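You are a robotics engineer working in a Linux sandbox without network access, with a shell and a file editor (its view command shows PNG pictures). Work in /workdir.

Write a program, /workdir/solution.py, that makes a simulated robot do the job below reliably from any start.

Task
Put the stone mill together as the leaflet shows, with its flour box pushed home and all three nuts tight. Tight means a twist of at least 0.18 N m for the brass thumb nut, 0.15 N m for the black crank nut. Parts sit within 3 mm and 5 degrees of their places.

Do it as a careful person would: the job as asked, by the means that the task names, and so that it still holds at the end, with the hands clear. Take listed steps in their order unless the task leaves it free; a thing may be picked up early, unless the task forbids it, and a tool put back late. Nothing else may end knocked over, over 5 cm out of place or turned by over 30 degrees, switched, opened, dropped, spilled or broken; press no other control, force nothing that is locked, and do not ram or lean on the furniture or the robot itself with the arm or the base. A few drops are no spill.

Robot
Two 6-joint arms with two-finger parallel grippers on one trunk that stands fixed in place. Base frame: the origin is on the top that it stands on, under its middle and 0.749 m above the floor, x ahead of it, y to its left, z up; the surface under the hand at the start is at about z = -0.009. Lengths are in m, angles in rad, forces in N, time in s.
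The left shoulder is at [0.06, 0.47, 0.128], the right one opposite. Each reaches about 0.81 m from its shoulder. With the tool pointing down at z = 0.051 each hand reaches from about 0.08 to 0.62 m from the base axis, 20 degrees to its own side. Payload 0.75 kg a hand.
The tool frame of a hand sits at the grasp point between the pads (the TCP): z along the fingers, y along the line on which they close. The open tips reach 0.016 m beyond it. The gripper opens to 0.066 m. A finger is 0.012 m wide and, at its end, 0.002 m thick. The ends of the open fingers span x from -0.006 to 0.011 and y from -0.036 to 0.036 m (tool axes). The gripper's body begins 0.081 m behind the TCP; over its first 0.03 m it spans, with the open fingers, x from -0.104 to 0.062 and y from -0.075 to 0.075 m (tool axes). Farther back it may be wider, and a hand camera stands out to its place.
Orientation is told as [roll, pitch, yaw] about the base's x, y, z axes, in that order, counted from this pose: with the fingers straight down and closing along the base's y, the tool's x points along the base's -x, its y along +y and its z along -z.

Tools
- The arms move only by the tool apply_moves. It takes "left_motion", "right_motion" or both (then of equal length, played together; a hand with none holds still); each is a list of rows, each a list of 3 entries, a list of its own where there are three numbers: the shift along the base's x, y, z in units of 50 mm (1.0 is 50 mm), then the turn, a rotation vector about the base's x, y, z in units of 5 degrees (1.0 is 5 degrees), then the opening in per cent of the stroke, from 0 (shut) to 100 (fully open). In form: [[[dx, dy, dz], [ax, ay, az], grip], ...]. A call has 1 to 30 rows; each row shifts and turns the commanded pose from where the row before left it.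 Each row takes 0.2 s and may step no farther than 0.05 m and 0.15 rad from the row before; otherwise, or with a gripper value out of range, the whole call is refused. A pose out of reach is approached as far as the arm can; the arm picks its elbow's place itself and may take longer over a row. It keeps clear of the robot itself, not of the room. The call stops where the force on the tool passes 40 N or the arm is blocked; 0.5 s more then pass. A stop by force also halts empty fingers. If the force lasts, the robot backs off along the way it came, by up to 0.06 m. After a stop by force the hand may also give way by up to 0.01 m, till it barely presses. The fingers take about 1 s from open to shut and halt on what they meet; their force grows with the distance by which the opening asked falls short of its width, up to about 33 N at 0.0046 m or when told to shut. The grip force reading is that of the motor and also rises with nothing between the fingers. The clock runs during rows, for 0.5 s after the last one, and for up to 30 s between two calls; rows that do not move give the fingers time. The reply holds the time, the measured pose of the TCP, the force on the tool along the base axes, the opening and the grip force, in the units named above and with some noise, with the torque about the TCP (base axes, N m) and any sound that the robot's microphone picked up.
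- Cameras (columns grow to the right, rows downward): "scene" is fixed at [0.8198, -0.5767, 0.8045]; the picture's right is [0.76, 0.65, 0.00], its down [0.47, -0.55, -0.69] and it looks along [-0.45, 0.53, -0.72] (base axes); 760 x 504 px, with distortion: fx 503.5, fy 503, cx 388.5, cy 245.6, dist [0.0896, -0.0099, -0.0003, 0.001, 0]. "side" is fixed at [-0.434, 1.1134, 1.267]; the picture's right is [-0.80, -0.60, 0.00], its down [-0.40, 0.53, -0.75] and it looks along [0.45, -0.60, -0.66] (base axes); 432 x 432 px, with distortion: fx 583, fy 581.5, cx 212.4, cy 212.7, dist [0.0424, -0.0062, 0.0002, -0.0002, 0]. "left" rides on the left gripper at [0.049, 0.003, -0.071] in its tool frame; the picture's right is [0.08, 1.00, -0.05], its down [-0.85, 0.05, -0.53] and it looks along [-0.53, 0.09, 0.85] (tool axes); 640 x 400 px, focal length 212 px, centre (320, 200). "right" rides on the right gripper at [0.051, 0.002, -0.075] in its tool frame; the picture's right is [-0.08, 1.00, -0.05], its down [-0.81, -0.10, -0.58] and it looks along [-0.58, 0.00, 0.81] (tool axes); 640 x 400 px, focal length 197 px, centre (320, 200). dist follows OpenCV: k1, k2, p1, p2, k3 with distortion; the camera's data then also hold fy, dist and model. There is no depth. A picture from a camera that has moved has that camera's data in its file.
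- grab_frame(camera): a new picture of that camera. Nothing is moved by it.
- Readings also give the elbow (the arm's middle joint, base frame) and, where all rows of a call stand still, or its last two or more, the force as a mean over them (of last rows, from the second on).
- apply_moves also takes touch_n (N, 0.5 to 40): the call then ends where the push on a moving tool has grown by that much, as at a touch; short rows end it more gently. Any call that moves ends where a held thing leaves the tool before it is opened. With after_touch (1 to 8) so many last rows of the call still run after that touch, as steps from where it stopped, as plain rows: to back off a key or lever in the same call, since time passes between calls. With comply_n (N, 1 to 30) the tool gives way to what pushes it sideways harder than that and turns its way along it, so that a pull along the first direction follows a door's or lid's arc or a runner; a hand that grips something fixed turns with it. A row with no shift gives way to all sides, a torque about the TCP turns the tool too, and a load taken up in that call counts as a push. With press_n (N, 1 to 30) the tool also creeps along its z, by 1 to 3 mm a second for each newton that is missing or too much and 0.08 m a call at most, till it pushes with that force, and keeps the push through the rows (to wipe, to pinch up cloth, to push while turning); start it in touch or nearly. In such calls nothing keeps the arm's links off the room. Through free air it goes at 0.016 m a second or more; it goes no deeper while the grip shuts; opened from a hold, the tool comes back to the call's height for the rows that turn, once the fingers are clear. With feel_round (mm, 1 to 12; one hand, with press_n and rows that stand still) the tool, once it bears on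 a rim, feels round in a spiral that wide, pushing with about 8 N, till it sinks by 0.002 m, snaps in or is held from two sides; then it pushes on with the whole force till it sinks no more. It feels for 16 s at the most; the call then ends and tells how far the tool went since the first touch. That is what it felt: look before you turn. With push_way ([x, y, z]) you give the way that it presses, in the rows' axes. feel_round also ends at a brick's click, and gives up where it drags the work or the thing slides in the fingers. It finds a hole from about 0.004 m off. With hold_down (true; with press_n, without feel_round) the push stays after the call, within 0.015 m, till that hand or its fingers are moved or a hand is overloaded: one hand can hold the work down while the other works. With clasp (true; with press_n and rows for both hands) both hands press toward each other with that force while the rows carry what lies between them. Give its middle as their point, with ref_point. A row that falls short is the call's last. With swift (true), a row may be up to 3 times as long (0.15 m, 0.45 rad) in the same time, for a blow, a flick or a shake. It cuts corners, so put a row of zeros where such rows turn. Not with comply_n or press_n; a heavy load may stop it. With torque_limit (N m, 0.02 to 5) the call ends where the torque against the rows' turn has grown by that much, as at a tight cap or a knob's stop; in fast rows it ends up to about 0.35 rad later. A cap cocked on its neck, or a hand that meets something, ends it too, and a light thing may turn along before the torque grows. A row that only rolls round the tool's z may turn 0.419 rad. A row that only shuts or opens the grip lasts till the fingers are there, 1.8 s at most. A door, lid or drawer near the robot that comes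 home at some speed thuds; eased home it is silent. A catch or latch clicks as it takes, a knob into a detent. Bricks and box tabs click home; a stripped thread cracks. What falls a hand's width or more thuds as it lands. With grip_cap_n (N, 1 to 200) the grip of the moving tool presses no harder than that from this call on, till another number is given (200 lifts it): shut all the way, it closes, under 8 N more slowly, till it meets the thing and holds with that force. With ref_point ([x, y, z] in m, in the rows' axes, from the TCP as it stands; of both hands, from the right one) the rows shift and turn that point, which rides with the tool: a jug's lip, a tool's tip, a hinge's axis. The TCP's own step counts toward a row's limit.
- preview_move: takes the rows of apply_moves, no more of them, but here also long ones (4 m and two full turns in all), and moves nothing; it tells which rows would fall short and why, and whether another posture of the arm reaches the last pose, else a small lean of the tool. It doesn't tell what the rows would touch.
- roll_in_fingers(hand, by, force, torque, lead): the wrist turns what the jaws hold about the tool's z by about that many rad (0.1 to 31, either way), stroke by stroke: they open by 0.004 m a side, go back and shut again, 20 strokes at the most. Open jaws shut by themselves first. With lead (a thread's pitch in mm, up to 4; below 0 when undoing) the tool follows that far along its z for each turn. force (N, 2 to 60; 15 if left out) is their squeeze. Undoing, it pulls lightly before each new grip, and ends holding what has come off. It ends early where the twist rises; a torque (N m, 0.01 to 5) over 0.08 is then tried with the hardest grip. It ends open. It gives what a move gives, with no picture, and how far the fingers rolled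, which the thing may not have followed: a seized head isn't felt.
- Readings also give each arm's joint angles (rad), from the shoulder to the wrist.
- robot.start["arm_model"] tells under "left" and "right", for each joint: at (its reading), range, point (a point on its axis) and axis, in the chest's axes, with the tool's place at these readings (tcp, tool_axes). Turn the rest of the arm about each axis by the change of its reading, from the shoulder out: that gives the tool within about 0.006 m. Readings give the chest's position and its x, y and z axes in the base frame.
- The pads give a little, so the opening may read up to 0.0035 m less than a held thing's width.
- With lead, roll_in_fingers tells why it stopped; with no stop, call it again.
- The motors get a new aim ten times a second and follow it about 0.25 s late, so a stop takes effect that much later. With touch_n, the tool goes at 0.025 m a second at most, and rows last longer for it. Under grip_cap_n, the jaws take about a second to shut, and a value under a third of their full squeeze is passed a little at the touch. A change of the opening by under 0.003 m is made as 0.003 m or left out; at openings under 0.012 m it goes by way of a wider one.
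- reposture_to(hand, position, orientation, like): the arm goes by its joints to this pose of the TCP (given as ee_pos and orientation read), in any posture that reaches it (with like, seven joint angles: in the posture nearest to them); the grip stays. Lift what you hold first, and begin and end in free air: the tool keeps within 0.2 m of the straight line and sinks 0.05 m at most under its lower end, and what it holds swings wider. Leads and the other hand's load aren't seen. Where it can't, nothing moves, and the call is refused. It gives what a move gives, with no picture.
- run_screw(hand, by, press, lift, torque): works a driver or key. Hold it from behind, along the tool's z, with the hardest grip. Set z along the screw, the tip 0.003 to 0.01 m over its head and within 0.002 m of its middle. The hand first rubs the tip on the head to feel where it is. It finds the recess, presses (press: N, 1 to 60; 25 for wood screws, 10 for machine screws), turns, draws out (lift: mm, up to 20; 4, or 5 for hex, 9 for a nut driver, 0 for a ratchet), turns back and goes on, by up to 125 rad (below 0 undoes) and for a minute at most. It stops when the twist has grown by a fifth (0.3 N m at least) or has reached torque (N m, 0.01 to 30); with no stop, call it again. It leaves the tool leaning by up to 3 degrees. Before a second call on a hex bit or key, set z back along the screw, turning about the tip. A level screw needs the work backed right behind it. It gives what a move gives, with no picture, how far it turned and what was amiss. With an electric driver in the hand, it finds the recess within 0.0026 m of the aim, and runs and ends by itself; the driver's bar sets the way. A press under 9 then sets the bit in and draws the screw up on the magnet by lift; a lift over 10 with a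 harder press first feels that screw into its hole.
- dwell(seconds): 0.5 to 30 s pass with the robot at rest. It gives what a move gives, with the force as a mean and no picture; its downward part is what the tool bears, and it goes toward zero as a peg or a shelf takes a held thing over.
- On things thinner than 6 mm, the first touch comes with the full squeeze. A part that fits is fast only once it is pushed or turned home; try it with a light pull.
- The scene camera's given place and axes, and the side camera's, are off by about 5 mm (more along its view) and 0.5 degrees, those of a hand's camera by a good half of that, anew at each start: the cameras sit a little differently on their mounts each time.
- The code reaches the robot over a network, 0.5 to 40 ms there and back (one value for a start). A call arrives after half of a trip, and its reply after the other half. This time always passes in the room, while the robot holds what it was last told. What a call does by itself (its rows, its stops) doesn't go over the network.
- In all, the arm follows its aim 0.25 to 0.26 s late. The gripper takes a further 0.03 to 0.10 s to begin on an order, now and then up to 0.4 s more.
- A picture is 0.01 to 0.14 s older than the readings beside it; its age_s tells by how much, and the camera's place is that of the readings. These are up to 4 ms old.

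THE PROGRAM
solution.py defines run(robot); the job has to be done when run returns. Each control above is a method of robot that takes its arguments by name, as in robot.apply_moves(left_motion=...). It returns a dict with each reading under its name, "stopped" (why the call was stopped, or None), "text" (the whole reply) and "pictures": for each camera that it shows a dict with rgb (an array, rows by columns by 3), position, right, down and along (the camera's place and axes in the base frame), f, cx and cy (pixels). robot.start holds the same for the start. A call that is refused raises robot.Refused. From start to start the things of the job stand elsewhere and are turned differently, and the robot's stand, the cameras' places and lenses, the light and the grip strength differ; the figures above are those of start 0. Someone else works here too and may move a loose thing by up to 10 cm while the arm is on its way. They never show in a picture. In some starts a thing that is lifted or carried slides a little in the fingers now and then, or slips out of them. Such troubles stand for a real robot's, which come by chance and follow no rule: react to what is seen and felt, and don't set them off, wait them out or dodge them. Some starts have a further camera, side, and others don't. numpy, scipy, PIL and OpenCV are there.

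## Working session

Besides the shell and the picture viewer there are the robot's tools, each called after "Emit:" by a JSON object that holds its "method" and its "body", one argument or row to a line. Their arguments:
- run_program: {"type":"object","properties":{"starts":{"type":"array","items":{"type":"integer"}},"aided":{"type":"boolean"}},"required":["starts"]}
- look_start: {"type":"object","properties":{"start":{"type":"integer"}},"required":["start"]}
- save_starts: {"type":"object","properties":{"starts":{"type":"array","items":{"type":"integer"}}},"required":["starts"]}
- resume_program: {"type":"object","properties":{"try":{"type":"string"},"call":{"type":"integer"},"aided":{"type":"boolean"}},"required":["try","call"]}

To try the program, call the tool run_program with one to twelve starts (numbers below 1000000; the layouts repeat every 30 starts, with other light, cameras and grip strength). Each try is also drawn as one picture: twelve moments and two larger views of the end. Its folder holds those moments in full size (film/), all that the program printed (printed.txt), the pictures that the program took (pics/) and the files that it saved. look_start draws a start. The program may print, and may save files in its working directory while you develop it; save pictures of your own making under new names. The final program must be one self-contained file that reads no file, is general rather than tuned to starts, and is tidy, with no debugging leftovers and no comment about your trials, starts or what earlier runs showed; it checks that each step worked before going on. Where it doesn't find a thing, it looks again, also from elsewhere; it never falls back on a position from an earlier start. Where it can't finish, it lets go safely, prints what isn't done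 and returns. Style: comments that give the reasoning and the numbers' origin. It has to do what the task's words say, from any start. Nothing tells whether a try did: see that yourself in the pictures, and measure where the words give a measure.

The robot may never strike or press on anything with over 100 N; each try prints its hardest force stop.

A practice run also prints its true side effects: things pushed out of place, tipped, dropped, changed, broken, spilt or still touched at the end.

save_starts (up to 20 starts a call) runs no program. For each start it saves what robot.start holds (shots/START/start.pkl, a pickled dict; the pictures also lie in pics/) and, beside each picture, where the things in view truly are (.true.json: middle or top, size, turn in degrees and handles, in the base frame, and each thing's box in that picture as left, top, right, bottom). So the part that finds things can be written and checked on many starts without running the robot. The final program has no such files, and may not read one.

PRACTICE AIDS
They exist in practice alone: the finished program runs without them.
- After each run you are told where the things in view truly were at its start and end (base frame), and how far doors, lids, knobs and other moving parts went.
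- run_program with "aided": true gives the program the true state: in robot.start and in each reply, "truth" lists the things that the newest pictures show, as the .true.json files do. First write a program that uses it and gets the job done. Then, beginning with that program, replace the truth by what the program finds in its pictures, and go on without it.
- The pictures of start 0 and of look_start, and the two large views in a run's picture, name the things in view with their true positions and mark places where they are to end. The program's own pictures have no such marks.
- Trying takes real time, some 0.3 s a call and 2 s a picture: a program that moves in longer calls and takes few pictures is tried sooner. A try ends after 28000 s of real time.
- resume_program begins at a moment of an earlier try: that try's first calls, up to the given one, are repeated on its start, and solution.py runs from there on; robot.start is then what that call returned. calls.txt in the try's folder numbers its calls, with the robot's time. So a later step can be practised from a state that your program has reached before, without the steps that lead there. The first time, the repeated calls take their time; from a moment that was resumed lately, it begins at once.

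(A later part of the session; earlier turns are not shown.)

```bash
cd /workdir && cat src/d_arm.py src/e_bench.py
```

```text
# ======================================================================================
# One arm: kinematics, the gripper's shape, and moving in spite of soft joints
# ======================================================================================

# Links and ranges as robot.start["arm_model"] gives them. Joints are counted here without the
# dummy third one, and on both arms in the sense of the right one.
UPPER_ARM, FOREARM, HAND = np.array([0.05955, 0.0, 0.3]), 0.3, 0.1997
# The elbow is stretched at 0.2, and the robot doesn't take its wrist through straight (0).
JOINT_LOW = np.array([-3.054, -1.815, 0.2, -3.054, 0.0, -3.054])
JOINT_HIGH = np.array([3.054, 1.222, 3.107, 3.054, 2.199, 3.054])
# Room for the readings' offsets (up to 0.09 rad) and for the command's lead over the joint.
# Near those two straight postures a millimetre at the tool takes much of a joint's way.
JOINT_LOW += [0.1, 0.1, 0.38, 0.2, 0.3, 0.2]
JOINT_HIGH -= [0.1, 0.08, 0.2, 0.2, 0.12, 0.2]
LEARNING = np.array([0.2, 0.7, 0.3, 0.12, 0.15, 0.12])  # less where the lead is mostly chance
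STIFFNESS = np.array([165, 165, 165, 70, 70, 14])  # N m a radian, from a blocked tool's readings
STROKE = 0.066
PAD = np.array([2.7, 0.0, 11.0]) * MM  # the middle of the fingers' last 10 mm, in the tool frame

# The gripper in mm (tool frame), measured in pictures that one hand took of the other. Each
# entry: z0, z1, (x0, x1, y0, y1) at z0 and at z1. A finger's y counts from its pad.
FINGER = [(-35, 16, (-19.9, 17.8, 0, 24.4), (-2.2, 7.6, 0, 1.5)),
          (-45, -35, (-30, 32, 0, 29), (-19.9, 17.8, 0, 24.4)),
          (-62, -45, (-30, 32, 0, 29), None), (-81, -62, (-22, 22, 0, 29), None)]
PALM = [(-105, -81, (-22, 22, -75, 75), None), (-230, -105, (-40, 28, -32, 32), None),
        (-115, -84, (-66, -22, -21, 21), (-52, -22, -21, 21)),
        (-145, -100, (-112, -60, -22, 22), None), (-97, -70, (37, 63, -13, 13), None)]
CAMERA = Shape([Prism(oblong(*PALM[-1][2]), *PALM[-1][:2])], spacing=400)
LINK = Shape([rod(45, -30, 330, sides=8)], spacing=400)


class Trouble(Exception):
    """A step didn't go as planned."""


class Stuck(Exception):
    """The job can't go on."""


class Moved(Trouble):
    """A part isn't where it was last known to be."""

    def __init__(self, part, how="isn't where it was"):
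        super().__init__(f"the {part.name} {how}")
        self.part = part


def gripper_blocks(opening):
    def placed(span, sign):
        return (*span[:2], *sorted(sign * (opening / 2 + y) for y in span[2:]))

    return ([(z0, z1, placed(low, sign), placed(high or low, sign))
             for z0, z1, low, high in FINGER for sign in (-1, 1)]
            + [(z0, z1, low, high or low) for z0, z1, low, high in PALM])


@functools.cache
def gripper_shape(opening):
    """The gripper as something that hides things, with 1 mm to spare; opening in mm."""
    spare = np.array([-1, 1, -1, 1])
    return Shape([Prism(oblong(*(low + spare)), z0, z1 + 1, top=oblong(*(high + spare)))
                  for z0, z1, low, high in gripper_blocks(opening)[:-1]], spacing=200)


@functools.cache
def gripper_balls(opening):
    """Balls (x, y, z, radius in m) that fill the gripper; opening in mm."""
    def spread(low, high, radius):
        inset = min(0.8 * radius, (high - low) / 2)
        count = 1 + int(np.ceil((high - low - 2.1 * radius) / (1.5 * radius)))
        return np.linspace(low + inset, high - inset, count) if count > 1 else [(low + high) / 2]

    balls = []
    for z0, z1, low, high in gripper_blocks(opening):
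        z = z1
        while z > z0 + 3:
            x0, x1, y0, y1 = np.add(low, np.subtract(high, low) * (z - z0) / (z1 - z0))
            radius = np.clip(min(y1 - y0, z1 - z0) / 1.8, 1.2, 10 if z1 > -95 else 20)
            balls += itertools.product(spread(x0, x1, radius), spread(y0, y1, radius),
                                       [max(z - 0.8 * radius, z0 + 0.8 * radius)], [radius])
            z -= max(1.5 * radius, 3)
    return np.array(balls) * MM


def fingertip_shape(opening):
    """The fingers' outline near the tips, where their inner faces fall back by 4.7 mm in 51."""
    shape = Shape([Prism(oblong(-19.9, 17.75, *sorted(sign * (opening / 2 + np.r_[4.74, 24.4]))),
                         -35, 16,
                         top=oblong(-2.23, 7.61, *sorted(sign * (opening / 2 + np.r_[0, 1.53]))))
                   for sign in (-1, 1)], spacing=0.5)
    shape.crease[:] = False
    shape.face_a[shape.points[:, 2] < -20] = 0  # farther back the fingers are curved
    return shape


def chain(joints):
    """The frames of shoulder, elbow and tool, from the shoulder's place."""
    q = np.moveaxis(joints, -1, 0)
    shoulder = turn(2, q[0]) @ turn(1, q[1])
    elbow = shoulder @ shift(*UPPER_ARM) @ turn(1, q[2])
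    wrist = elbow @ shift(z=FOREARM) @ turn(2, q[3]) @ turn(1, q[4]) @ turn(2, q[5])
    return np.array([shoulder, elbow, wrist @ shift(z=HAND)])


def unchain(poses):
    """Joint angles for tool poses from the shoulder; out of reach, the elbow is stretched."""
    wrist = apply(poses, [0, 0, -HAND])
    upper, kink = norm(UPPER_ARM), np.arctan2(UPPER_ARM[0], UPPER_ARM[2])
    bend = np.arccos(np.clip((norm(wrist) ** 2 - upper ** 2 - FOREARM ** 2)
                             / (2 * upper * FOREARM), -1, 1))
    swing = np.arctan2(wrist[..., 1], wrist[..., 0])
    reach = (np.arctan2(norm(wrist[..., :2]), wrist[..., 2])
             - np.arctan2(FOREARM * np.sin(bend), upper + FOREARM * np.cos(bend)))
    rest = inverse(turn(2, swing) @ turn(1, reach + bend)) @ poses
    return np.stack([swing, reach - kink, bend + kink, np.arctan2(rest[..., 1, 2], rest[..., 0, 2]),
                     lean(rest), np.arctan2(rest[..., 2, 1], -rest[..., 2, 0])], -1)


def slack(joints):
    """How far the joint that is nearest to its limit may still go."""
    return np.minimum(joints - JOINT_LOW, JOINT_HIGH - joints).min(-1)


def loads(joints):
    """The weight's moment on shoulder and elbow, as a share of that of the level arm."""
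    elbow = np.sin(joints[..., 1] + joints[..., 2])
    return 0.6 * np.sin(joints[..., 1] + 0.2) + 0.4 * elbow, elbow


class Arm:
    """Poses and joint angles here are the true ones, as far as calibration knows them; what
    the robot reads is called told."""

    def __init__(self, robot, side):
        self.robot, self.side = robot, side
        self.mirror = 1 if side == "right" else -1
        self.shoulder = np.add(robot.start["chest position"],
                               robot.start["arm_model"][side]["point"][1])
        # The six joints' offsets, shoulder and elbow flex, the shoulder's shift and its tilt.
        self.errors = np.zeros(13)
        self.local = np.eye(4)     # what the latest look at the mill showed to be left over
        self.grip = 100.0
        self.held = None           # a Body whose pose is given in the tool frame
        self.read(robot.start)
        self.mount = inverse(self.told_pose) @ View(robot.start["pictures"][side]).pose
        self.aim = self.told_pose  # the commanded pose, from which rows count
        self.stop = None           # why the last move was cut short
        self.learnt = np.zeros((2, 6))  # see leads()

    def read(self, reply):
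        side, mirror = self.side, self.mirror
        axes = Rotation.from_euler("xyz", reply[side + "_orientation"]).as_matrix() * [-1, 1, -1]
        self.told_pose = make_pose(axes, reply[side + "_ee_pos"])
        self.told = np.delete(reply[side + "_joint angles"], 2) * [mirror, 1, 1, mirror, 1, mirror]
        self.opening = reply[side + "_grip_width"]
        self.reply = reply

    def root(self, errors):
        return nudged(shift(*self.shoulder), np.r_[errors[8:], 0])

    def frames(self, joints):
        return self.local @ self.root(self.errors) @ chain(joints)

    def forward(self, joints):
        return self.frames(joints)[2]

    def solve(self, poses):
        return unchain(inverse(self.local @ self.root(self.errors)) @ poses)

    def solve_told(self, pose):
        return unchain(shift(*-self.shoulder) @ pose)

    def corrected(self, told, told_pose, errors):
        """The true pose for readings; the pose is told more finely than the angles."""
        joints = told + errors[:6]
        joints[1:3] += errors[6:8] * loads(told)
        return (self.root(errors) @ chain(joints)[2]
                @ inverse(shift(*self.shoulder) @ chain(told)[2]) @ told_pose)

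    @property
    def pose(self):
        return self.local @ self.corrected(self.told, self.told_pose, self.errors)

    @property
    def joints(self):
        return self.solve(self.pose)

    def balls(self, joints, opening=None):
        """Centres (a set for each row of joints) and radii of balls that fill the arm."""
        gripper = gripper_balls(round((self.opening if opening is None else opening) / MM))
        shoulder, elbow, tool = self.frames(joints)
        shares = np.linspace(0.2, 1, 9)[:, None]
        centres = [apply(tool, gripper[:, :3]), apply(shoulder, shares * UPPER_ARM),
                   apply(elbow, (shares - 0.1) * FOREARM * UP)]
        return np.concatenate(centres, -2), np.r_[gripper[:, 3], [0.045] * 18]

    def bodies(self, pose=None, opening=None):
        """The gripper, its camera and the two long links, as things in the way."""
        pose = self.pose if pose is None else pose
        shoulder, elbow, _ = self.frames(self.solve(pose))
        return [Body("gripper", gripper_shape(round((opening or self.opening) / MM)), pose),
                Body("camera", CAMERA, pose), Body("forearm", LINK, elbow),
                Body("upper arm", LINK, shoulder @ turn(1, 0.2))]

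    def find_mount(self, picture):
        """Correct the camera's place on the hand from where it sees the open fingertips."""
        view = View(picture, self.mount)
        tips = Body("fingertips", fingertip_shape(self.opening / MM), np.eye(4))
        scores = cv2.blur(view.shift_scores(*view.edges(tips), 25), (5, 5))
        middle = np.array([0, 0, 0.005])
        ray = view.rays(view.project(middle) + cv2.minMaxLoc(scores)[3] - 25)
        guess = shift(*(view.eye + ray * norm(middle - view.eye) - middle))
        fit = fit_pose([view], [tips.at(guess)], [0.003] * 3 + [0.005] * 3,
                       spreads=(8, 6, 4, 3, 2, 1), prior=np.eye(4))
        return fit.support, inverse(fit.pose) @ self.mount

    def leads(self, joints):
        """How far the command is ahead of each joint as it slides backward, and forward: a
        rough rule from moving the joints to and fro, plus what this arm's moves have shown."""
        shoulder, elbow = loads(joints)
        sag = np.array([0, -0.026 * shoulder, -0.006 * elbow, 0, 0, 0])
        friction = np.array([0.003, 0.004 + 0.02 * abs(shoulder), 0.01, 0.003, 0.005, 0.003])
        return np.sort([sag - friction, sag + friction] + self.learnt, axis=0)

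    @property
    def lead(self):
        return self.solve_told(self.aim) - self.solve_told(self.told_pose)

    def follow(self, path, opening=None, touching=False, rest=0, torques=0.0, **options):
        """Go through rows of joint angles; False if the call was cut short. A joint stays put
        till its command is ahead by what friction takes, so that lead is added as it sets off.
        The motors count in steps of 0.0015 rad; less than that isn't worth setting off for."""
        if opening is not None:
            self.grip = float(np.clip(100 * opening / STROKE, 0, 100))
        if self.stop and len(path):
            self.restate_aim()
        before = self.joints
        offsets = self.solve_told(self.told_pose) - before
        lead, sliding, aims = np.clip(self.lead, *self.leads(before)), np.zeros(6), []
        for joints in path:
            share = np.clip(np.abs(joints - before) / 0.002, 0, 1)
            lead += share * (np.choose(joints > before, self.leads(joints)) - lead)
            sliding += share * (np.sign(joints - before) - sliding)
            aims.append(shift(*self.shoulder) @ chain(joints + offsets + lead + torques / STIFFNESS)[2])
            before = joints
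        arrived = self.command(aims, rest, **options)
        if arrived and not touching:
            misses = self.lead - self.leads(self.joints)
            self.learnt += LEARNING * np.clip([-sliding, sliding], 0, 1) * misses.clip(-0.02, 0.02)
            self.learnt = self.learnt.clip(-LEARNING / 20, LEARNING / 20)
        return arrived

    def command(self, aims, rest=0, **options):
        """Pass the commanded pose through aims, then stand still for some rows."""
        steps = []
        for aim in aims:
            step = step_between(self.aim, aim)
            count = 1 + int(max(norm(step[:3]) / 0.049, norm(step[3:]) / 0.148))
            steps += [step / count] * count
            self.aim = aim
        rows = [[list(step[:3] / 0.05), list(step[3:] / (5 * DEG)), self.grip]
                for step in steps + [np.zeros(6)] * rest]
        for first in range(0, len(rows), 30):
            self.read(self.robot.apply_moves(**{self.side + "_motion": rows[first:first + 30]},
                                             **options))
            stop = self.reply["stopped"] or ("out of reach" in self.reply["text"]) * "out of reach"
            self.stop = stop or self.stop
            if self.held and stop:  # empty fingers take a second to shut
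                self.read(self.robot.dwell(seconds=1))
            if self.held and self.opening < 0.0012:  # the thinnest wall reads 0.0025 m
                part, self.held = self.held.at(self.pose @ self.held.pose), None
                raise Moved(part, "slipped out of the fingers")
            if stop:
                return False
        return True

    def restate_aim(self):
        """Rows add up with some drift, and a stop takes the command back to about where the
        tool rests. A posture is absolute."""
        if self.stop:
            resting = self.solve_told(self.told_pose) + self.leads(self.joints).mean(0)
            self.aim, self.stop = shift(*self.shoulder) @ chain(resting)[2], None
        angles = Rotation.from_matrix(self.aim[:3, :3] * [-1, 1, -1]).as_euler("xyz")
        with contextlib.suppress(self.robot.Refused):
            self.read(self.robot.reposture_to(
                hand=self.side, position=list(self.aim[:3, 3]), orientation=list(angles),
                like=self.reply[self.side + "_joint angles"]))

    def line(self, goal, speed=0.08, start=None):
        """Poses along the straight way to a pose, one for each row of 0.2 s."""
        start = self.pose if start is None else start
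        step = step_between(start, goal)
        count = 1 + int(max(norm(step[:3]), 0.12 * norm(step[3:])) / (0.2 * speed))
        return [nudged(start, step * (k + 1) / count) for k in range(count)]

    def trace(self, poses, **options):
        path = self.solve(np.array(poses))
        if slack(path).min() < min(slack(self.joints), 0) - 0.15:
            raise Trouble(f"the {self.side} arm doesn't reach there")
        return self.follow(path, **options)

    def move(self, goal, speed=0.08, **options):
        return self.trace(self.line(goal, speed), **options)

    def rates(self, point):
        """How a point (tool frame) shifts and turns with each joint: 6 x 6."""
        here, *moved = self.forward(self.joints + 1e-4 * np.eye(7, 6, -1)) @ shift(*point)
        return np.transpose([step_between(here, pose) / 1e-4 for pose in moved])

    def push(self, goal, point, force):
        """Move against a force that is expected at a point. The arm is softer across its reach
        than along it, so merely aiming farther would push askew and tip the wrist."""
        return self.move(goal, 0.005, touching=True, torques=force @ self.rates(point)[:3])

    def wriggle(self, goal, point, radius, twist, rows=24):
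        """Move to a pose while a point (tool frame) circles and twists about the vertical.
        Shoulder and elbow take no part in that: friction would make them jump as they turn back."""
        start = self.pose
        shares = np.arange(1, rows + 1) / rows
        path = self.solve(np.array([nudged(start, s * step_between(start, goal)) for s in shares]))
        rates = self.rates(point) * [1, 0, 0, 1, 1, 1]
        weights = np.diag([1, 1, 0.1, 0.02, 0.02, 0.1])
        phase = np.arange(rows) * 2 * np.pi / 6
        swell = np.sin(np.pi * shares).clip(0) ** 0.3
        steps = np.outer(radius * np.cos(phase), np.eye(6)[0]) + np.outer(radius * np.sin(phase), np.eye(6)[1])
        steps[:, 5] = twist * np.sin(0.62 * phase)
        path += swell[:, None] * steps @ (np.linalg.pinv(weights @ rates) @ weights).T
        return self.follow(path, touching=True)

    def set_opening(self, opening, **options):
        self.follow([], opening, touching=True, rest=2, **options)

    def settle(self, goal, tolerance=0.0007, speed=0.05, **options):
        """Move, and correct what friction has left over; the height matters less."""
        for _ in range(5):
            self.move(goal, speed, **options)
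            if norm(step_between(self.pose, goal) * [1, 1, 0.4, 0.04, 0.04, 0.04]) < tolerance:
                break


# ======================================================================================
# What stands on the table, and ways for the arms between it
# ======================================================================================

TRAVEL_ROOM = 0.03  # on the way the tool sags by up to 0.02 m and cuts corners
TALLEST = 0.155    # of the loose things: the spindle in its block
PARKED = np.array([0, -0.55, 1.7, 0, 1.7, 0])


@functools.cache
def sparse_points(shape):
    """Points on the shape's edges, about 6 mm apart."""
    return shape.points[np.unique(np.round(shape.points / 6), axis=0, return_index=True)[1]]


def gap_to(bodies, part):
    points = part.to_world(sparse_points(part.shape))
    return min(body.distance(points).min() for body in bodies)


class Bench:
    def __init__(self, robot):
        self.robot = robot
        self.arms = [Arm(robot, "left"), Arm(robot, "right")]
        self.table = 0.0   # the table's height and the parts' scale, till they are measured
        self.scale = 1.0
        self.mill = []     # the base, then the parts fitted so far
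        self.loose = []    # what else is on the table
        self.doubtful = []  # loose parts that may lie another way up than they seemed to
        self.mirages = []  # places where a part was expected and wasn't found
        self.shunned = []  # arms with joint angles that have given trouble in this step
        self.unseen = 0.0  # how tall the things may be that haven't been found yet
        self.fixtures = [Body("mast", MAST, np.eye(4))]
        self.fixtures += [Body(arm.side, ARM_FOOT, shift(*arm.shoulder[:2])) for arm in self.arms]
        self.chance = np.random.default_rng(0)

    def other(self, arm):
        return self.arms[arm is self.arms[0]]

    def nearest(self, point):
        return min(self.arms, key=lambda arm: norm(arm.shoulder - point))

    def things(self):
        return self.fixtures + self.mill + self.loose

    def others(self, part):
        return [body for body in self.things() if body is not part]

    def named(self, name):
        return next(body for body in self.mill + self.loose if body.name == name)

    def room(self, arm, joints, opening=None, held=None, ignore=(), floor=0.0, other=None):
        """For each row of joint angles, the gap (up to 0.05 m) between everything else and the
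        arm with the held part. The table counts as lower by floor; other stands for the other
        arm's bodies where it will be elsewhere by then."""
        joints = np.atleast_2d(joints)
        centres, radii = arm.balls(joints, opening)
        gripper = len(radii) - 18
        # The robot keeps its gripper some centimetres off its own upper arm.
        own = norm(centres[:, :gripper:3, None] - centres[:, None, gripper:gripper + 9:2])
        own = (own - radii[:gripper:3, None]).min((1, 2)) - 0.075
        if held is not None:
            points = apply(arm.forward(joints), held.to_world(sparse_points(held.shape)))
            centres = np.concatenate([centres, points], 1)
            radii = np.r_[radii, np.zeros(points.shape[1])]
        gaps = np.minimum(centres[..., 2] - radii - self.table - self.unseen + floor, 0.05)
        gaps[:, gripper:gripper + 9] = 0.05  # the upper arm never points down
        for body in [*self.things(), *(self.other(arm).bodies() if other is None else other)]:
            if body not in ignore:
                near = norm(centres - body.middle) - radii < body.radius + gaps.min(1)[:, None]
                if body.name == arm.side:
                    near[:, gripper:gripper + 9] = False
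                if near.any():
                    reach = np.broadcast_to(radii, near.shape)[near]
                    gaps[near] = np.minimum(gaps[near], body.distance(centres[near]) - reach)
        return np.minimum(gaps.min(1), own)

    def way_out(self, arm, joints):
        """Joint angles, 0.01 m apart, on the roomiest straight way out into free air."""
        pose, ways = arm.forward(joints), []
        inward = unit((arm.shoulder - pose[:3, 3]) * [1, 1, 0])
        for way in unit(np.array([UP, -pose[:3, 2], UP + inward, 0.2 * UP + inward])):
            path = arm.solve(shift(*np.outer(way, np.arange(0, 0.2, 0.01))) @ pose)
            room = np.where(slack(path) > -0.1, self.room(arm, path, held=arm.held), 0)
            last = np.argmax(room.clip(None, TRAVEL_ROOM))
            if room[0] >= TRAVEL_ROOM:
                return path[:1]
            crowding = np.exp(-room[:last + 1] / 0.004).sum() + 100 * (TRAVEL_ROOM - room[last]).clip(0)
            ways.append((crowding, path[:last + 1]))
        return min(ways, key=lambda way: way[0])[1]

    def stations_near(self, arm, end, count):
        """Joint angles to pass: over an end, toward the shoulder, folded up, and some at random."""
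        pose = arm.forward(end)
        inward = unit((arm.shoulder - pose[:3, 3]) * [1, 1, 0])
        rise, back = combinations([0.03, 0.07, 0.13, 0.2, 0.28, 0.36], [0, 0.08, 0.2])
        steps = [*(rise[:, None] * UP + back[:, None] * inward), -0.06 * pose[:3, 2],
                 *self.chance.normal([0, 0, 0.1], 0.08, (count, 3))]
        folded = np.r_[end[0], PARKED[1:5], end[5]]
        folding = np.linspace(end, folded, count) + self.chance.normal(0, 0.15, (count, 6))
        stations = np.vstack([arm.solve(shift(*np.transpose(steps)) @ pose), folded, folding,
                              end - np.outer([0.1, 0.25, 0.5], np.eye(6)[1])])
        return stations[(slack(stations) > 0) & (self.room(arm, stations, held=arm.held) > 0.012)]

    def route(self, arm, ends, wanted, count):
        """Joint angles to pass on the shortest way with the wanted room; None if none is found."""
        def length(a, b):
            return np.abs((a - b) * [0.5, 0.5, 0.4, 0.25, 0.25, 0.12]).sum(-1)

        @functools.cache
        def clear(i, j):
            way = np.linspace(stations[i], stations[j], 2 + int(length(*stations[[i, j]]) / 0.025))
            # Where an end is cramped, the way has to gain room as it leaves that end.
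            needed = np.min(end_room - 0.002 + 100 * wanted ** 2 * length(way[:, None], ends), 1)
            return np.all(self.room(arm, way, held=arm.held) > np.minimum(needed, wanted))

        end_room = self.room(arm, ends, held=arm.held)
        stations = np.vstack([ends, *(self.stations_near(arm, end, count) for end in ends)])
        legs = length(stations[:, None], stations) + 0.15  # each stop takes time
        for _ in range(25 * count):
            before, way = dijkstra(legs, indices=1, return_predecessors=True)[1], [0]
            while before[way[-1]] >= 0:
                way.append(before[way[-1]])
            blocked = [(i, j) for i, j in zip(way, way[1:]) if not clear(i, j)]
            if not blocked:
                return stations[way] if len(way) > 1 else None
            for i, j in blocked:
                legs[i, j] = legs[j, i] = np.inf

    def travel(self, arm, goal, opening=None):
        """Go to joint angles, gathering speed gently after each station and losing it before.
        The fingers go to a new opening only in free air."""
        leaving = self.way_out(arm, arm.joints)
        if opening is not None and abs(min(opening, STROKE) - arm.opening) > 0.002:
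            arm.follow(leaving[1:])
            arm.set_opening(opening)
            leaving = self.way_out(arm, arm.joints)
        arriving = self.way_out(arm, goal)[::-1]
        for wanted, count, speed in ((TRAVEL_ROOM, 10, 1.0), (0.016, 30, 0.4)):
            stations = self.route(arm, np.array([leaving[-1], arriving[0]]), wanted, count)
            if stations is not None:
                break
        else:
            self.shunned.append((arm, goal))
            raise Trouble(f"there is no clear way for the {arm.side} arm")
        path = [*leaving[1:]]
        for start, end in zip(stations, stations[1:]):
            poses = arm.forward(np.linspace(start, end, 9))
            steps = np.array([step_between(a, b) for a, b in zip(poses, poses[1:])])
            count = 8 / speed * max(norm(steps[:, :3]).max() / 0.04, norm(steps[:, 3:]).max() / 0.13,
                            np.abs(end - start).max() / 1.6)
            if count > 0.02:
                pace = np.r_[0.25, 0.6, np.ones(max(int(count - 0.7), 0)), 0.6, 0.25]
                path += [start + (end - start) * share for share in np.cumsum(pace) / pace.sum()]
        arrived = arm.follow(path)
        arm.restate_aim()
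        if not arrived or len(arriving) > 1 and not arm.follow(arriving):
            self.shunned.append((arm, goal))
            raise Trouble(f"the {arm.side} arm was stopped on its way")

    def park(self, arm):
        """Fold the arm up over its own side of the table."""
        if np.abs(arm.joints - PARKED).max() > 0.25:
            self.travel(arm, PARKED, None if arm.held else STROKE)

    def lookouts(self, arm, point, distances, dips, rolls=(0,), slant=20):
        """Joint angles from which the hand's camera sees a point, with the distance, the
        sight's dip and bearing, and the roll about it. The sight passes the fingertips at a
        slant of 27 degrees to the fingers; at a smaller one they don't hide the point."""
        distance, dip, bearing, roll = combinations(distances, np.radians(dips),
                                                    np.arange(24) * 15 * DEG, np.radians(rolls))
        poses = (shift(*point) @ turn(2, bearing) @ turn(1, np.pi / 2 + dip) @ turn(2, roll)
                 @ shift(z=-distance) @ turn(1, slant * DEG) @ shift(*-arm.mount[:3, 3]))
        joints = arm.solve(poses)
        usable = slack(joints) > 0.08
        return [values[usable] for values in (joints, distance, dip, bearing, roll)]

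    def go_to_best(self, arm, joints, costs, room=0.025):
        """Take the open hand to the cheapest joint angles with room and a way; give their index."""
        order, tries = np.argsort(costs), 0
        for first in range(0, len(order), 40):
            batch = order[first:first + 40]
            for index in batch[self.room(arm, joints[batch], STROKE) > room]:
                try:
                    self.travel(arm, joints[index], STROKE)
                    return index
                except Trouble:
                    tries += 1
                    if tries == 4:
                        raise
        raise Trouble(f"the {arm.side} arm has no room there")

    def look(self, arm):
        """A picture from the hand's camera, placed by the calibrated arm."""
        picture = self.robot.grab_frame(camera=arm.side)["pictures"][arm.side]
        return View(picture, arm.pose @ arm.mount, arm.bodies()[:1] + self.other(arm).bodies())
```

```bash
cd /workdir && cat src/f_mill.py src/g_survey.py
```

```text
# ======================================================================================
# Finding the mill's base, and calibrating both arms on it
# ======================================================================================

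def table_grid(cell, height):
    """Points that cover everything within reach of the arms."""
    x, y = np.meshgrid(np.arange(-0.4, 0.85, cell), np.arange(-0.9, 0.9, cell), indexing="ij")
    return np.stack([x, y, np.full_like(x, height)], -1)


def peaks(scores, apart, least):
    """Indices of local maxima, highest first."""
    found = np.argwhere((scores == ndimage.maximum_filter(scores, apart)) & (scores > least))
    return sorted(map(tuple, found), key=lambda index: -scores[index])


class Sighting:
    """A picture of the base with the arm's readings, and where the base seems to be in it."""

    def __init__(self, arm, view):
        self.arm, self.told, self.told_pose, self.view = arm, arm.told, arm.told_pose, view

    def measure(self, base, reach=0):
        tool = self.arm.corrected(self.told, self.told_pose, self.arm.errors)
        self.view.blockers[0].pose, self.view.pose = tool, tool @ self.arm.mount
        guess = sight_search(self.view, base, reach) if reach else base.pose
        fit = fit_pose([self.view], [base.at(guess)], [0.02] * 3 + [0.1] * 3,
                       spreads=(5, 3, 2, 1.3, 0.8))
        self.base, self.scale = fit.pose, base.scale
        self.good = fit.support > 0.46 and fit.count > 150
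        # No set of offsets explains the arm to better than 0.3 mm and 2 mrad.
        spread = (np.linalg.inv(fit.information + np.eye(6))
                  + np.diag([0.0003] * 3 + [0.002] * 3) ** 2)
        self.weights = self.good * np.linalg.cholesky(np.linalg.inv(spread)).T


class MillFinder(Bench):
    def fixed_views(self):
        blockers = [body for arm in self.arms for body in arm.bodies()] + self.fixtures
        return [View(self.robot.grab_frame(camera=name)["pictures"][name], blockers=blockers)
                for name in ("scene", "side") if name in self.robot.start["pictures"]]

    def find_base(self, views):
        """Try the base's edges on each large patch that is warmer in colour than the table."""
        grid = table_grid(0.005, 0.055)
        fits = []
        for view in views:
            colour = view.sample(view.project(grid))
            shown = view.shows(grid.reshape(-1, 3)).reshape(grid.shape[:2])
            warmth = (colour[..., 0] - colour[..., 2]) / (colour.sum(2) + 30)
            ahead = shown & (norm(grid[..., :2] - [0.3, 0]) < 0.35)
            if not ahead.any():
                continue
            warm = np.float32(shown & (warmth > np.median(warmth[ahead]) + 0.03))
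            patches = cv2.GaussianBlur(warm, (0, 0), 7) - cv2.GaussianBlur(warm, (0, 0), 25)
            for index in peaks(patches, 15, 0.12)[:6]:
                base = Body("base", BASE, shift(*grid[index][:2], self.table))
                poses = base.pose @ turn(2, np.arange(0, 360, 8) * DEG)
                for _, pose in search([view], base, poses, 0.05, 0.005)[:3]:
                    fits += [(fit_pose([view], [Body("base", BASE, pose, scale)],
                                       [0.02, 0.02, 0.001, 0, 0, 0.2]), scale)
                             for scale in (0.94, 0.99, 1.04)]
        fits = [(fit, scale) for fit, scale in fits if fit.count > 120 and fit.support > 0.38]
        fits.sort(key=lambda found: -found[0].support)
        return [Body("base", BASE, fit.pose, scale) for k, (fit, scale) in enumerate(fits)
                if all(norm(fit.pose[:3, 3] - other.pose[:3, 3]) > 0.05 for other, _ in fits[:k])]

    def calibrate(self, base):
        """Look at the base in many postures. That gives the joints' offsets, the cameras'
        seats, and the base's pose and size. Gives the pictures; None if it isn't the base."""
        self.mill, self.scale = [base], base.scale
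        sightings, seats = [], {arm: arm.mount for arm in self.arms}
        for arm in sorted(self.arms, key=lambda arm: norm(arm.shoulder - base.middle)):
            joints, distance = self.lookouts(arm, base.middle, (0.21, 0.26, 0.32),
                                             range(30, 90, 10), range(-180, 180, 30), 22)[:2]
            novelty, mounts = np.minimum(1, 2 - np.abs(joints[:, 5])), []
            for count in range(10):
                self.go_to_best(arm, joints, 5 * distance - novelty)
                novelty = np.minimum(novelty if count else 9,
                                     norm((joints - arm.joints) * [1, 1, 1, 1, 1, 0.4]))
                sightings.append(Sighting(arm, self.look(arm)))
                sightings[-1].measure(base, 50 if count < 3 else 20)
                mounts.append(arm.find_mount(sightings[-1].view.picture))
                seats[arm] = max(mounts, key=lambda found: found[0])[1]
                self.adjust(sightings, seats)
                if sum(not sighting.good for sighting in sightings[-count - 1:]) > 4:
                    self.park(arm)
                    return None
            self.park(arm)
        views = [sighting.view for sighting in sightings]
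        for last in (False, True):
            for sighting in sightings:
                sighting.measure(base)
            self.adjust(sightings, seats)
            placed = [view for view in views if self.anchor(view) is not None]
            if not last:
                self.find_front(placed)
        return placed

    def adjust(self, sightings, seats):
        """Least squares over all sightings so far; seats are the cameras' by the fingertips."""
        base = self.mill[0]
        start, scale = base.pose, base.scale
        # Expected sizes: of the base's error so far; then of Arm.errors and the seat's error.
        of_arm = [0.05] * 6 + [0.005] * 2 + [0.008, 0.003, 0.0015, 0.007, 0.007]
        sizes = np.r_[[0.015] * 3, 0.05, 0.04, (of_arm + [0.001] * 3 + [0.007] * 3) * 2]

        def unpack(shares):
            values = shares * sizes
            arms = {arm: (part[:13], nudged(seats[arm], part[13:]))
                    for arm, part in zip(self.arms, np.split(values[5:], 2))}
            return nudged(start, np.r_[values[:3], 0, 0, values[3]]), scale + values[4], arms

        def misses(shares):
            pose, size, arms = unpack(shares)
            rows = [shares]
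            for sighting in sightings:
                errors, mount = arms[sighting.arm]
                tool = sighting.arm.corrected(sighting.told, sighting.told_pose, errors)
                seen = inverse(tool @ mount) @ pose
                seen[:3, 3] *= sighting.scale / size
                miss = sighting.weights @ step_between(sighting.view.pose @ seen, sighting.base)
                rows.append(miss / (1 + miss @ miss / 20) ** 0.35)  # a false fit counts little
            return np.concatenate(rows)

        result = least_squares(misses, np.zeros(len(sizes)), ftol=1e-4, max_nfev=40)
        base.pose, base.scale, arms = unpack(result.x)
        self.scale, self.table = base.scale, base.pose[2, 3]
        for arm in self.arms:
            arm.errors, arm.mount = arms[arm]

    def anchor(self, view, others=()):
        """Correct a picture's camera by the mill in it; gives that correction, or None."""
        firm = [body for body in self.mill if body.name not in TURNING]
        fit = fit_pose([view], firm, [0.003] * 3 + [0.008] * 3, spreads=(4, 2.5, 1.5, 0.8),
                       others=[*others, *(body for body in self.things() if body not in firm)])
        if fit.support < 0.3 or fit.count < 60:
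            return None
        correction = self.mill[0].pose @ inverse(fit.pose)
        view.pose = correction @ view.pose
        return correction

    def find_front(self, views):
        """But for the opening for the flour box, the base looks much the same from both sides."""
        base, evidence = self.mill[0], 0.0
        for view, side in itertools.product(views, (-1, 1)):
            points = base.to_world(np.transpose(combinations([side * FRONT], [-41, 41],
                                                             range(12, 46, 3))))
            points = points[view.shows(points, [base])]
            if len(points):
                weight = match_edges(view, points, np.tile(UP, (len(points), 1)), 1.0)[1]
                evidence += side * np.sum(weight - 0.25)
        if evidence < 0:
            base.pose = base.pose @ shift(2 * BASE.middle[0] * self.scale * MM) @ turn(2, np.pi)


# ======================================================================================
# Finding the leaflet's stand and the loose parts
# ======================================================================================

CELL = 0.003
LAYERS = (0.005, 0.014, 0.026, 0.04, 0.056)  # heights that tell the parts' outlines apart


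def spun(body, yaws):
    """Its poses when turned about the vertical through its middle."""
    return shift(*body.middle) @ turn(2, yaws) @ shift(*-body.middle) @ body.pose


def overlap(a, b):
    """Whether two bodies share more room than errors of measurement would explain."""
    apart = norm((a.middle - b.middle)[:2])
    return apart < 0.015 or apart < a.radius + b.radius and any(
        np.mean(one.distance(other.to_world(sparse_points(other.shape))) < 0.001) > 0.25
        for one, other in ((a, b), (b, a)))


def paper_map(view):
    """Where a picture shows white with fine print on it."""
    white = view.smooth.min(2)
    paper = cv2.morphologyEx(white, cv2.MORPH_CLOSE, np.ones((25, 25)))
    ink = cv2.morphologyEx(white, cv2.MORPH_BLACKHAT, np.ones((7, 7))) > 30
    return np.float32(ramp(paper / np.percentile(white, 99), 0.75, 0.92) * ramp(blur(ink, 7), 0.02, 0.15))


def likely_places(layers, part):
    """Cells, best first, where the layers are full within a part and empty round it."""
    steps = np.arange(-(reach := int((part.radius + 0.014) / CELL)), reach + 1) * CELL
    z, x, y = np.meshgrid(LAYERS, steps, steps, indexing="ij")
    scores, grid = [], table_grid(CELL, 0)
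    for yaw in np.arange(0, np.pi, 15 * DEG):
        gap = part.at(turn(2, yaw) @ part.pose).distance(np.stack([x, y, z], -1))
        inside, around = gap < 0.002, (gap > 0.006) & (gap < 0.014)
        kernels = np.float32(inside / inside.sum() - around / around.sum())
        scores.append(sum(cv2.filter2D(layer, -1, kernel) for layer, kernel in zip(layers, kernels)))
    return peaks(np.max(scores, 0) * (norm(grid) < 0.8), 13, 0.05)


def share_places(names, found):
    """From scored guesses, the best parts of these names, each at a place of its own."""
    places, scores, parts = [], np.zeros((len(names), len(found))), {}
    for score, part in sorted(found, key=lambda item: -item[0]):
        place = next((k for k, other in enumerate(places) if overlap(part, other)), len(places))
        places += [part] * (place == len(places))
        if score > 0.64 and parts.setdefault((part.name, place), part) is part:
            scores[np.equal(names, part.name), place] = score
    chosen = [parts[names[row], place] for row, place
              in zip(*linear_sum_assignment(scores, maximize=True)) if scores[row, place]]
    return [part for part in chosen
            if not any(overlap(part, other) for other in chosen if other.radius > part.radius)]


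def lacking(names, parts):
    seen = [part.name for part in parts]
    return sorted({name for name in names if names.count(name) > seen.count(name)})


class Surveyor(MillFinder):
    def fit_leaflet(self, views, poses, spreads):
        """The leaflet, if its sheet's edges suit the pictures near one of the poses."""
        def best(guesses):
            fits = [(fit_pose(views, [Body("sheet", SHEET, pose, scale)],
                              [0.02, 0.02, 0.001, 0, 0, 0.1], self.mill, spreads), scale)
                    for pose, scale in guesses]
            return max(fits, key=lambda found: found[0].support, default=(Fit(np.eye(4)), 1))

        fit, _ = best((pose, 1) for pose in poses)
        fit, scale = best((fit.pose, scale) for scale in np.arange(0.92, 1.1, 0.025))
        return [Body("leaflet", LEAFLET, fit.pose, scale)] * bool(len(poses) and fit.support > 0.55)

    def leaflet_places(self, views):
        """Poses at which the pictures agree on a printed sheet of its size and lean."""
        grid, maps = table_grid(0.015, self.table), [paper_map(view) for view in views]
        rows, layers = apply(SHEET_FRAME, np.outer([30, 90, 150, 210, 270, 350], [0, 1, 0])) * MM, []
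        for row in rows:
            points = (grid + row * UP).reshape(-1, 3)
            shown = np.array([view.shows(points) for view in views])
            paper = [view.sample(view.project(points), image) for view, image in zip(views, maps)]
            layers.append(((shown * paper).sum(0) / (shown.sum(0) + 1)).reshape(grid.shape[:2]))
        everywhere, poses, scores = shift(*grid.reshape(-1, 3).T), [], []
        for trials in (everywhere @ turn(2, yaw * DEG) for yaw in range(0, 360, 6)):
            facing = np.sum(trials[:, :2, 1] * (trials[:, :2, 3] - [0.3, 0]), 1) > 0
            trials, score = trials[facing], 0
            for (row, layer), x in itertools.product(zip(rows, layers), np.linspace(-0.27, 0.27, 7)):
                cells = (apply(trials, row + [x, 0, 0]) - grid[0, 0])[:, :2] / 0.015
                weight = 1 / 25 if abs(x) < 0.21 and row[2] < 0.265 else -0.5 / 17
                score += weight * ndimage.map_coordinates(layer, cells.T, order=1)
            poses.append(trials[score > 0.15])
            scores.append(score[score > 0.15])
        poses, scores = np.concatenate(poses), np.concatenate(scores)
        ends, places = apply(poses, [[-0.2, 0, 0], [0.2, 0, 0]]), []
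        while scores.any() and len(places) < 10:
            places.append(poses[scores.argmax()])
            scores[norm(ends - ends[scores.argmax()]).max(1) < 0.08] = 0
        return places

    def read_table(self, view):
        """For each pixel: how much it looks like each material (warm, black, green, speckled),
        and whether it shows the table's plane rather than something known."""
        u, v = np.meshgrid(*(np.arange(1.5, size, 4) for size in view.size))
        rays = view.rays(np.c_[u.ravel(), v.ravel()])
        points = view.eye + rays * (view.eye[2] - self.table) / np.maximum(-rays[:, 2:], 0.15)
        shown = (view.shows(points, self.things()) & (rays[:, 2] < -0.15)).reshape(u.shape)
        near = shown & (norm(points - [0.25, 0, 0]) < 0.5).reshape(u.shape)
        # Logarithms of brightness, of red over blue, and of green over both.
        tints = np.log(view.smooth + 20) @ np.float32([[1 / 3, 1, -0.5], [1 / 3, 0, 1], [1 / 3, -1, -0.5]])
        coarse = tints[2::4, 2::4]
        usual = table = np.median(coarse[near] if near.sum() > 100 else coarse.reshape(-1, 3), 0)
        for spread in (24, 12, 8):  # the bare table's own look follows the light and soft shadows
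            bare = shown * np.exp(-np.sum(((coarse - table) / [0.3, 0.08, 0.05]) ** 2, 2))
            table = usual + (blur(bare[..., None] * (coarse - usual), spread)
                             / (blur(bare, spread)[..., None] + 0.002))
        bright, warm, green = np.moveaxis(tints - cv2.resize(table, view.size), -1, 0)
        grain = np.sqrt(blur((bright - blur(bright, 2)) ** 2, 1.5))
        shown = cv2.resize(cv2.erode(np.float32(shown), None), view.size)
        materials = [ramp(warm, 0.12, 0.28), ramp(-bright, 0.35, 0.7) * ramp(np.hypot(warm, green), 0.2, 0.1),
                     ramp(green - warm / 2, 0.06, 0.16),
                     ramp(grain, 0.03, 0.07) * ramp(blur(bright, 2), -0.8, -0.5) * ramp(warm, 0.45, 0.3)]
        return np.float32(np.dstack([*materials, np.ones_like(shown)]) * shown[..., None])

    def carve(self, views):
        """For each material and layer, a map of where all pictures show that material."""
        grid = table_grid(CELL, self.table)
        sums = np.zeros((len(LAYERS), *grid.shape[:2], 5), np.float32)
        for view in views:
            materials = self.read_table(view)
            weight = np.float32(np.minimum(0.3 / norm(grid - view.eye), 1) ** 2)[..., None]
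            for layer, height in zip(sums, LAYERS):
                layer += weight * view.sample(view.project(grid + height * UP), materials)
        return np.moveaxis(sums[..., :4] / (sums[..., 4:] + 0.15), -1, 0) ** 2

    def match(self, part, views, reach):
        """Put the part where its edges suit the five nearest pictures; give how well."""
        probes = part.to_world(part.shape.corners[::5])
        views = sorted(views, key=lambda view: -self.sharpness(view, probes).sum()
                       + norm(view.eye - part.middle))[:5]
        looks = 1 if lean(part.pose) > 0.5 else 24 if part.name in STONES else LOOKS[part.name]
        for yaws in (range(0, 360 // looks, 15), [-8, -4, 0, 4, 8] if looks < 24 else [0]):
            score, part.pose = search(views, part, spun(part, np.radians(yaws)), reach, 0.003,
                                      self.things())[0]
        score -= 0.04 * sum(norm(place - part.middle) < 0.02 for place in self.mirages)
        return 0 if any(overlap(part, other) for other in self.loose) else score

    def identify(self, names, views, toppled=False):
        """Those of the named parts that the pictures show. Each is tried at its likeliest
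        places, and whatever is still missing then at the next likeliest."""
        layers, grid, found, parts = self.carve(views), table_grid(CELL, self.table), [], []
        warmth = np.minimum(blur(np.sqrt(layers[0, 1]), 6) - 0.2, 0.2)
        for first, last in ((0, 4), (4, 16)):
            for name in lacking(names, parts):
                models = ways_to_lie(name, self.scale) if toppled else [laid_down(name, self.scale)]
                material, tries = layers[MATERIALS.get(name, 0)], 2 if LOOKS[name] > 2 else 1
                # The stones differ by 3 mm in height, and the runner is the warmer in colour.
                tint = {"bed": -0.3, "runner": 0.3}.get(name, 0)
                for model in models:
                    for index in likely_places(material, model)[first * tries:last * tries]:
                        part = model.at(shift(*grid[index]) @ model.pose)
                        found.append((self.match(part, views, 0.015) + tint * warmth[index], part))
            parts = share_places(names, found)
        return parts

    def find(self, names, views=(), near=None):
        """Find the named parts, first near a place if one is given, with more and more pictures.
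        The last round begins afresh, in case something was moved meanwhile."""
        points, views = table_grid(0.03, self.table + 0.01).reshape(-1, 3), list(views)
        points = points[(norm(points) < 0.73) & (points[:, 0] > -0.13)
                        & (np.min([body.distance(points) for body in self.things()], 0) > 0)]
        rounds = [(points, views, 2, 0.012), (points, views, 2.5, 0.004), (points, [], 4, 0.004)]
        if near is not None:
            rounds.insert(0, (points[np.argsort(norm(points - near))[:80]], views, 2.5, 0.06))
        self.unseen = TALLEST if "block" in names else 0.055
        for wanted, views, times, least in rounds:
            toppled = near is not None or not views
            self.survey(wanted, views, times, least)
            parts = self.identify(names, views, toppled)
            if len(parts) == len(names):
                self.loose, self.unseen = self.loose + parts, 0.0
                self.doubtful += [part for part in parts if toppled and part.name in TOPPLED]
                return parts
        raise Stuck("this is nowhere to be seen: " + ", ".join(lacking(names, parts)))

    def sharpness(self, view, points):
        """How well a picture shows points: fully from 0.3 m, where a nut is 17 px wide."""
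        return view.shows(points, self.things()) * np.minimum(0.3 / norm(points - view.eye), 1) ** 3

    def survey(self, points, views, times, least):
        """Add pictures till the points have each been seen well so many times, or till no
        picture is left that would add the least share of that."""
        need = np.full(len(points), float(times)) - sum(self.sharpness(view, points) for view in views)
        for arm in sorted(self.arms, key=lambda arm: norm(points.mean(0) - arm.shoulder)):
            swing, reach, height, tilt, yaw = combinations(
                np.arange(-1.2, 2.1, 0.3) * arm.mirror, (0.18, 0.3, 0.42, 0.54), (0.2, 0.26),
                (-0.2, 0.3), (-1.3, 0, 1.3))
            joints = arm.solve(shift(*arm.shoulder[:2], self.table) @ turn(2, swing)
                               @ shift(reach, 0, height) @ turn(1, np.pi - tilt) @ turn(2, yaw))
            joints = joints[slack(joints) > 0.05]
            joints = joints[self.room(arm, joints) > TRAVEL_ROOM]
            trial, gains = View(self.robot.start["pictures"][arm.side]), []
            for tool in arm.forward(joints):
                trial.pose, trial.blockers = tool @ arm.mount, [arm.bodies()[0].at(tool)]
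                gains.append(self.sharpness(trial, points))
            own = norm(points - arm.shoulder) < norm(points - self.other(arm).shoulder) + 0.15
            while gains and (gain := (own * np.minimum(need, gains).clip(0)).mean(1) / 2).max() > least:
                self.go_to_best(arm, joints, 0.1 * norm(joints - arm.joints) - gain / gain.max())
                views.append(self.look(arm))
                need -= self.sharpness(views[-1], points) + 0.02
            self.park(arm)
```

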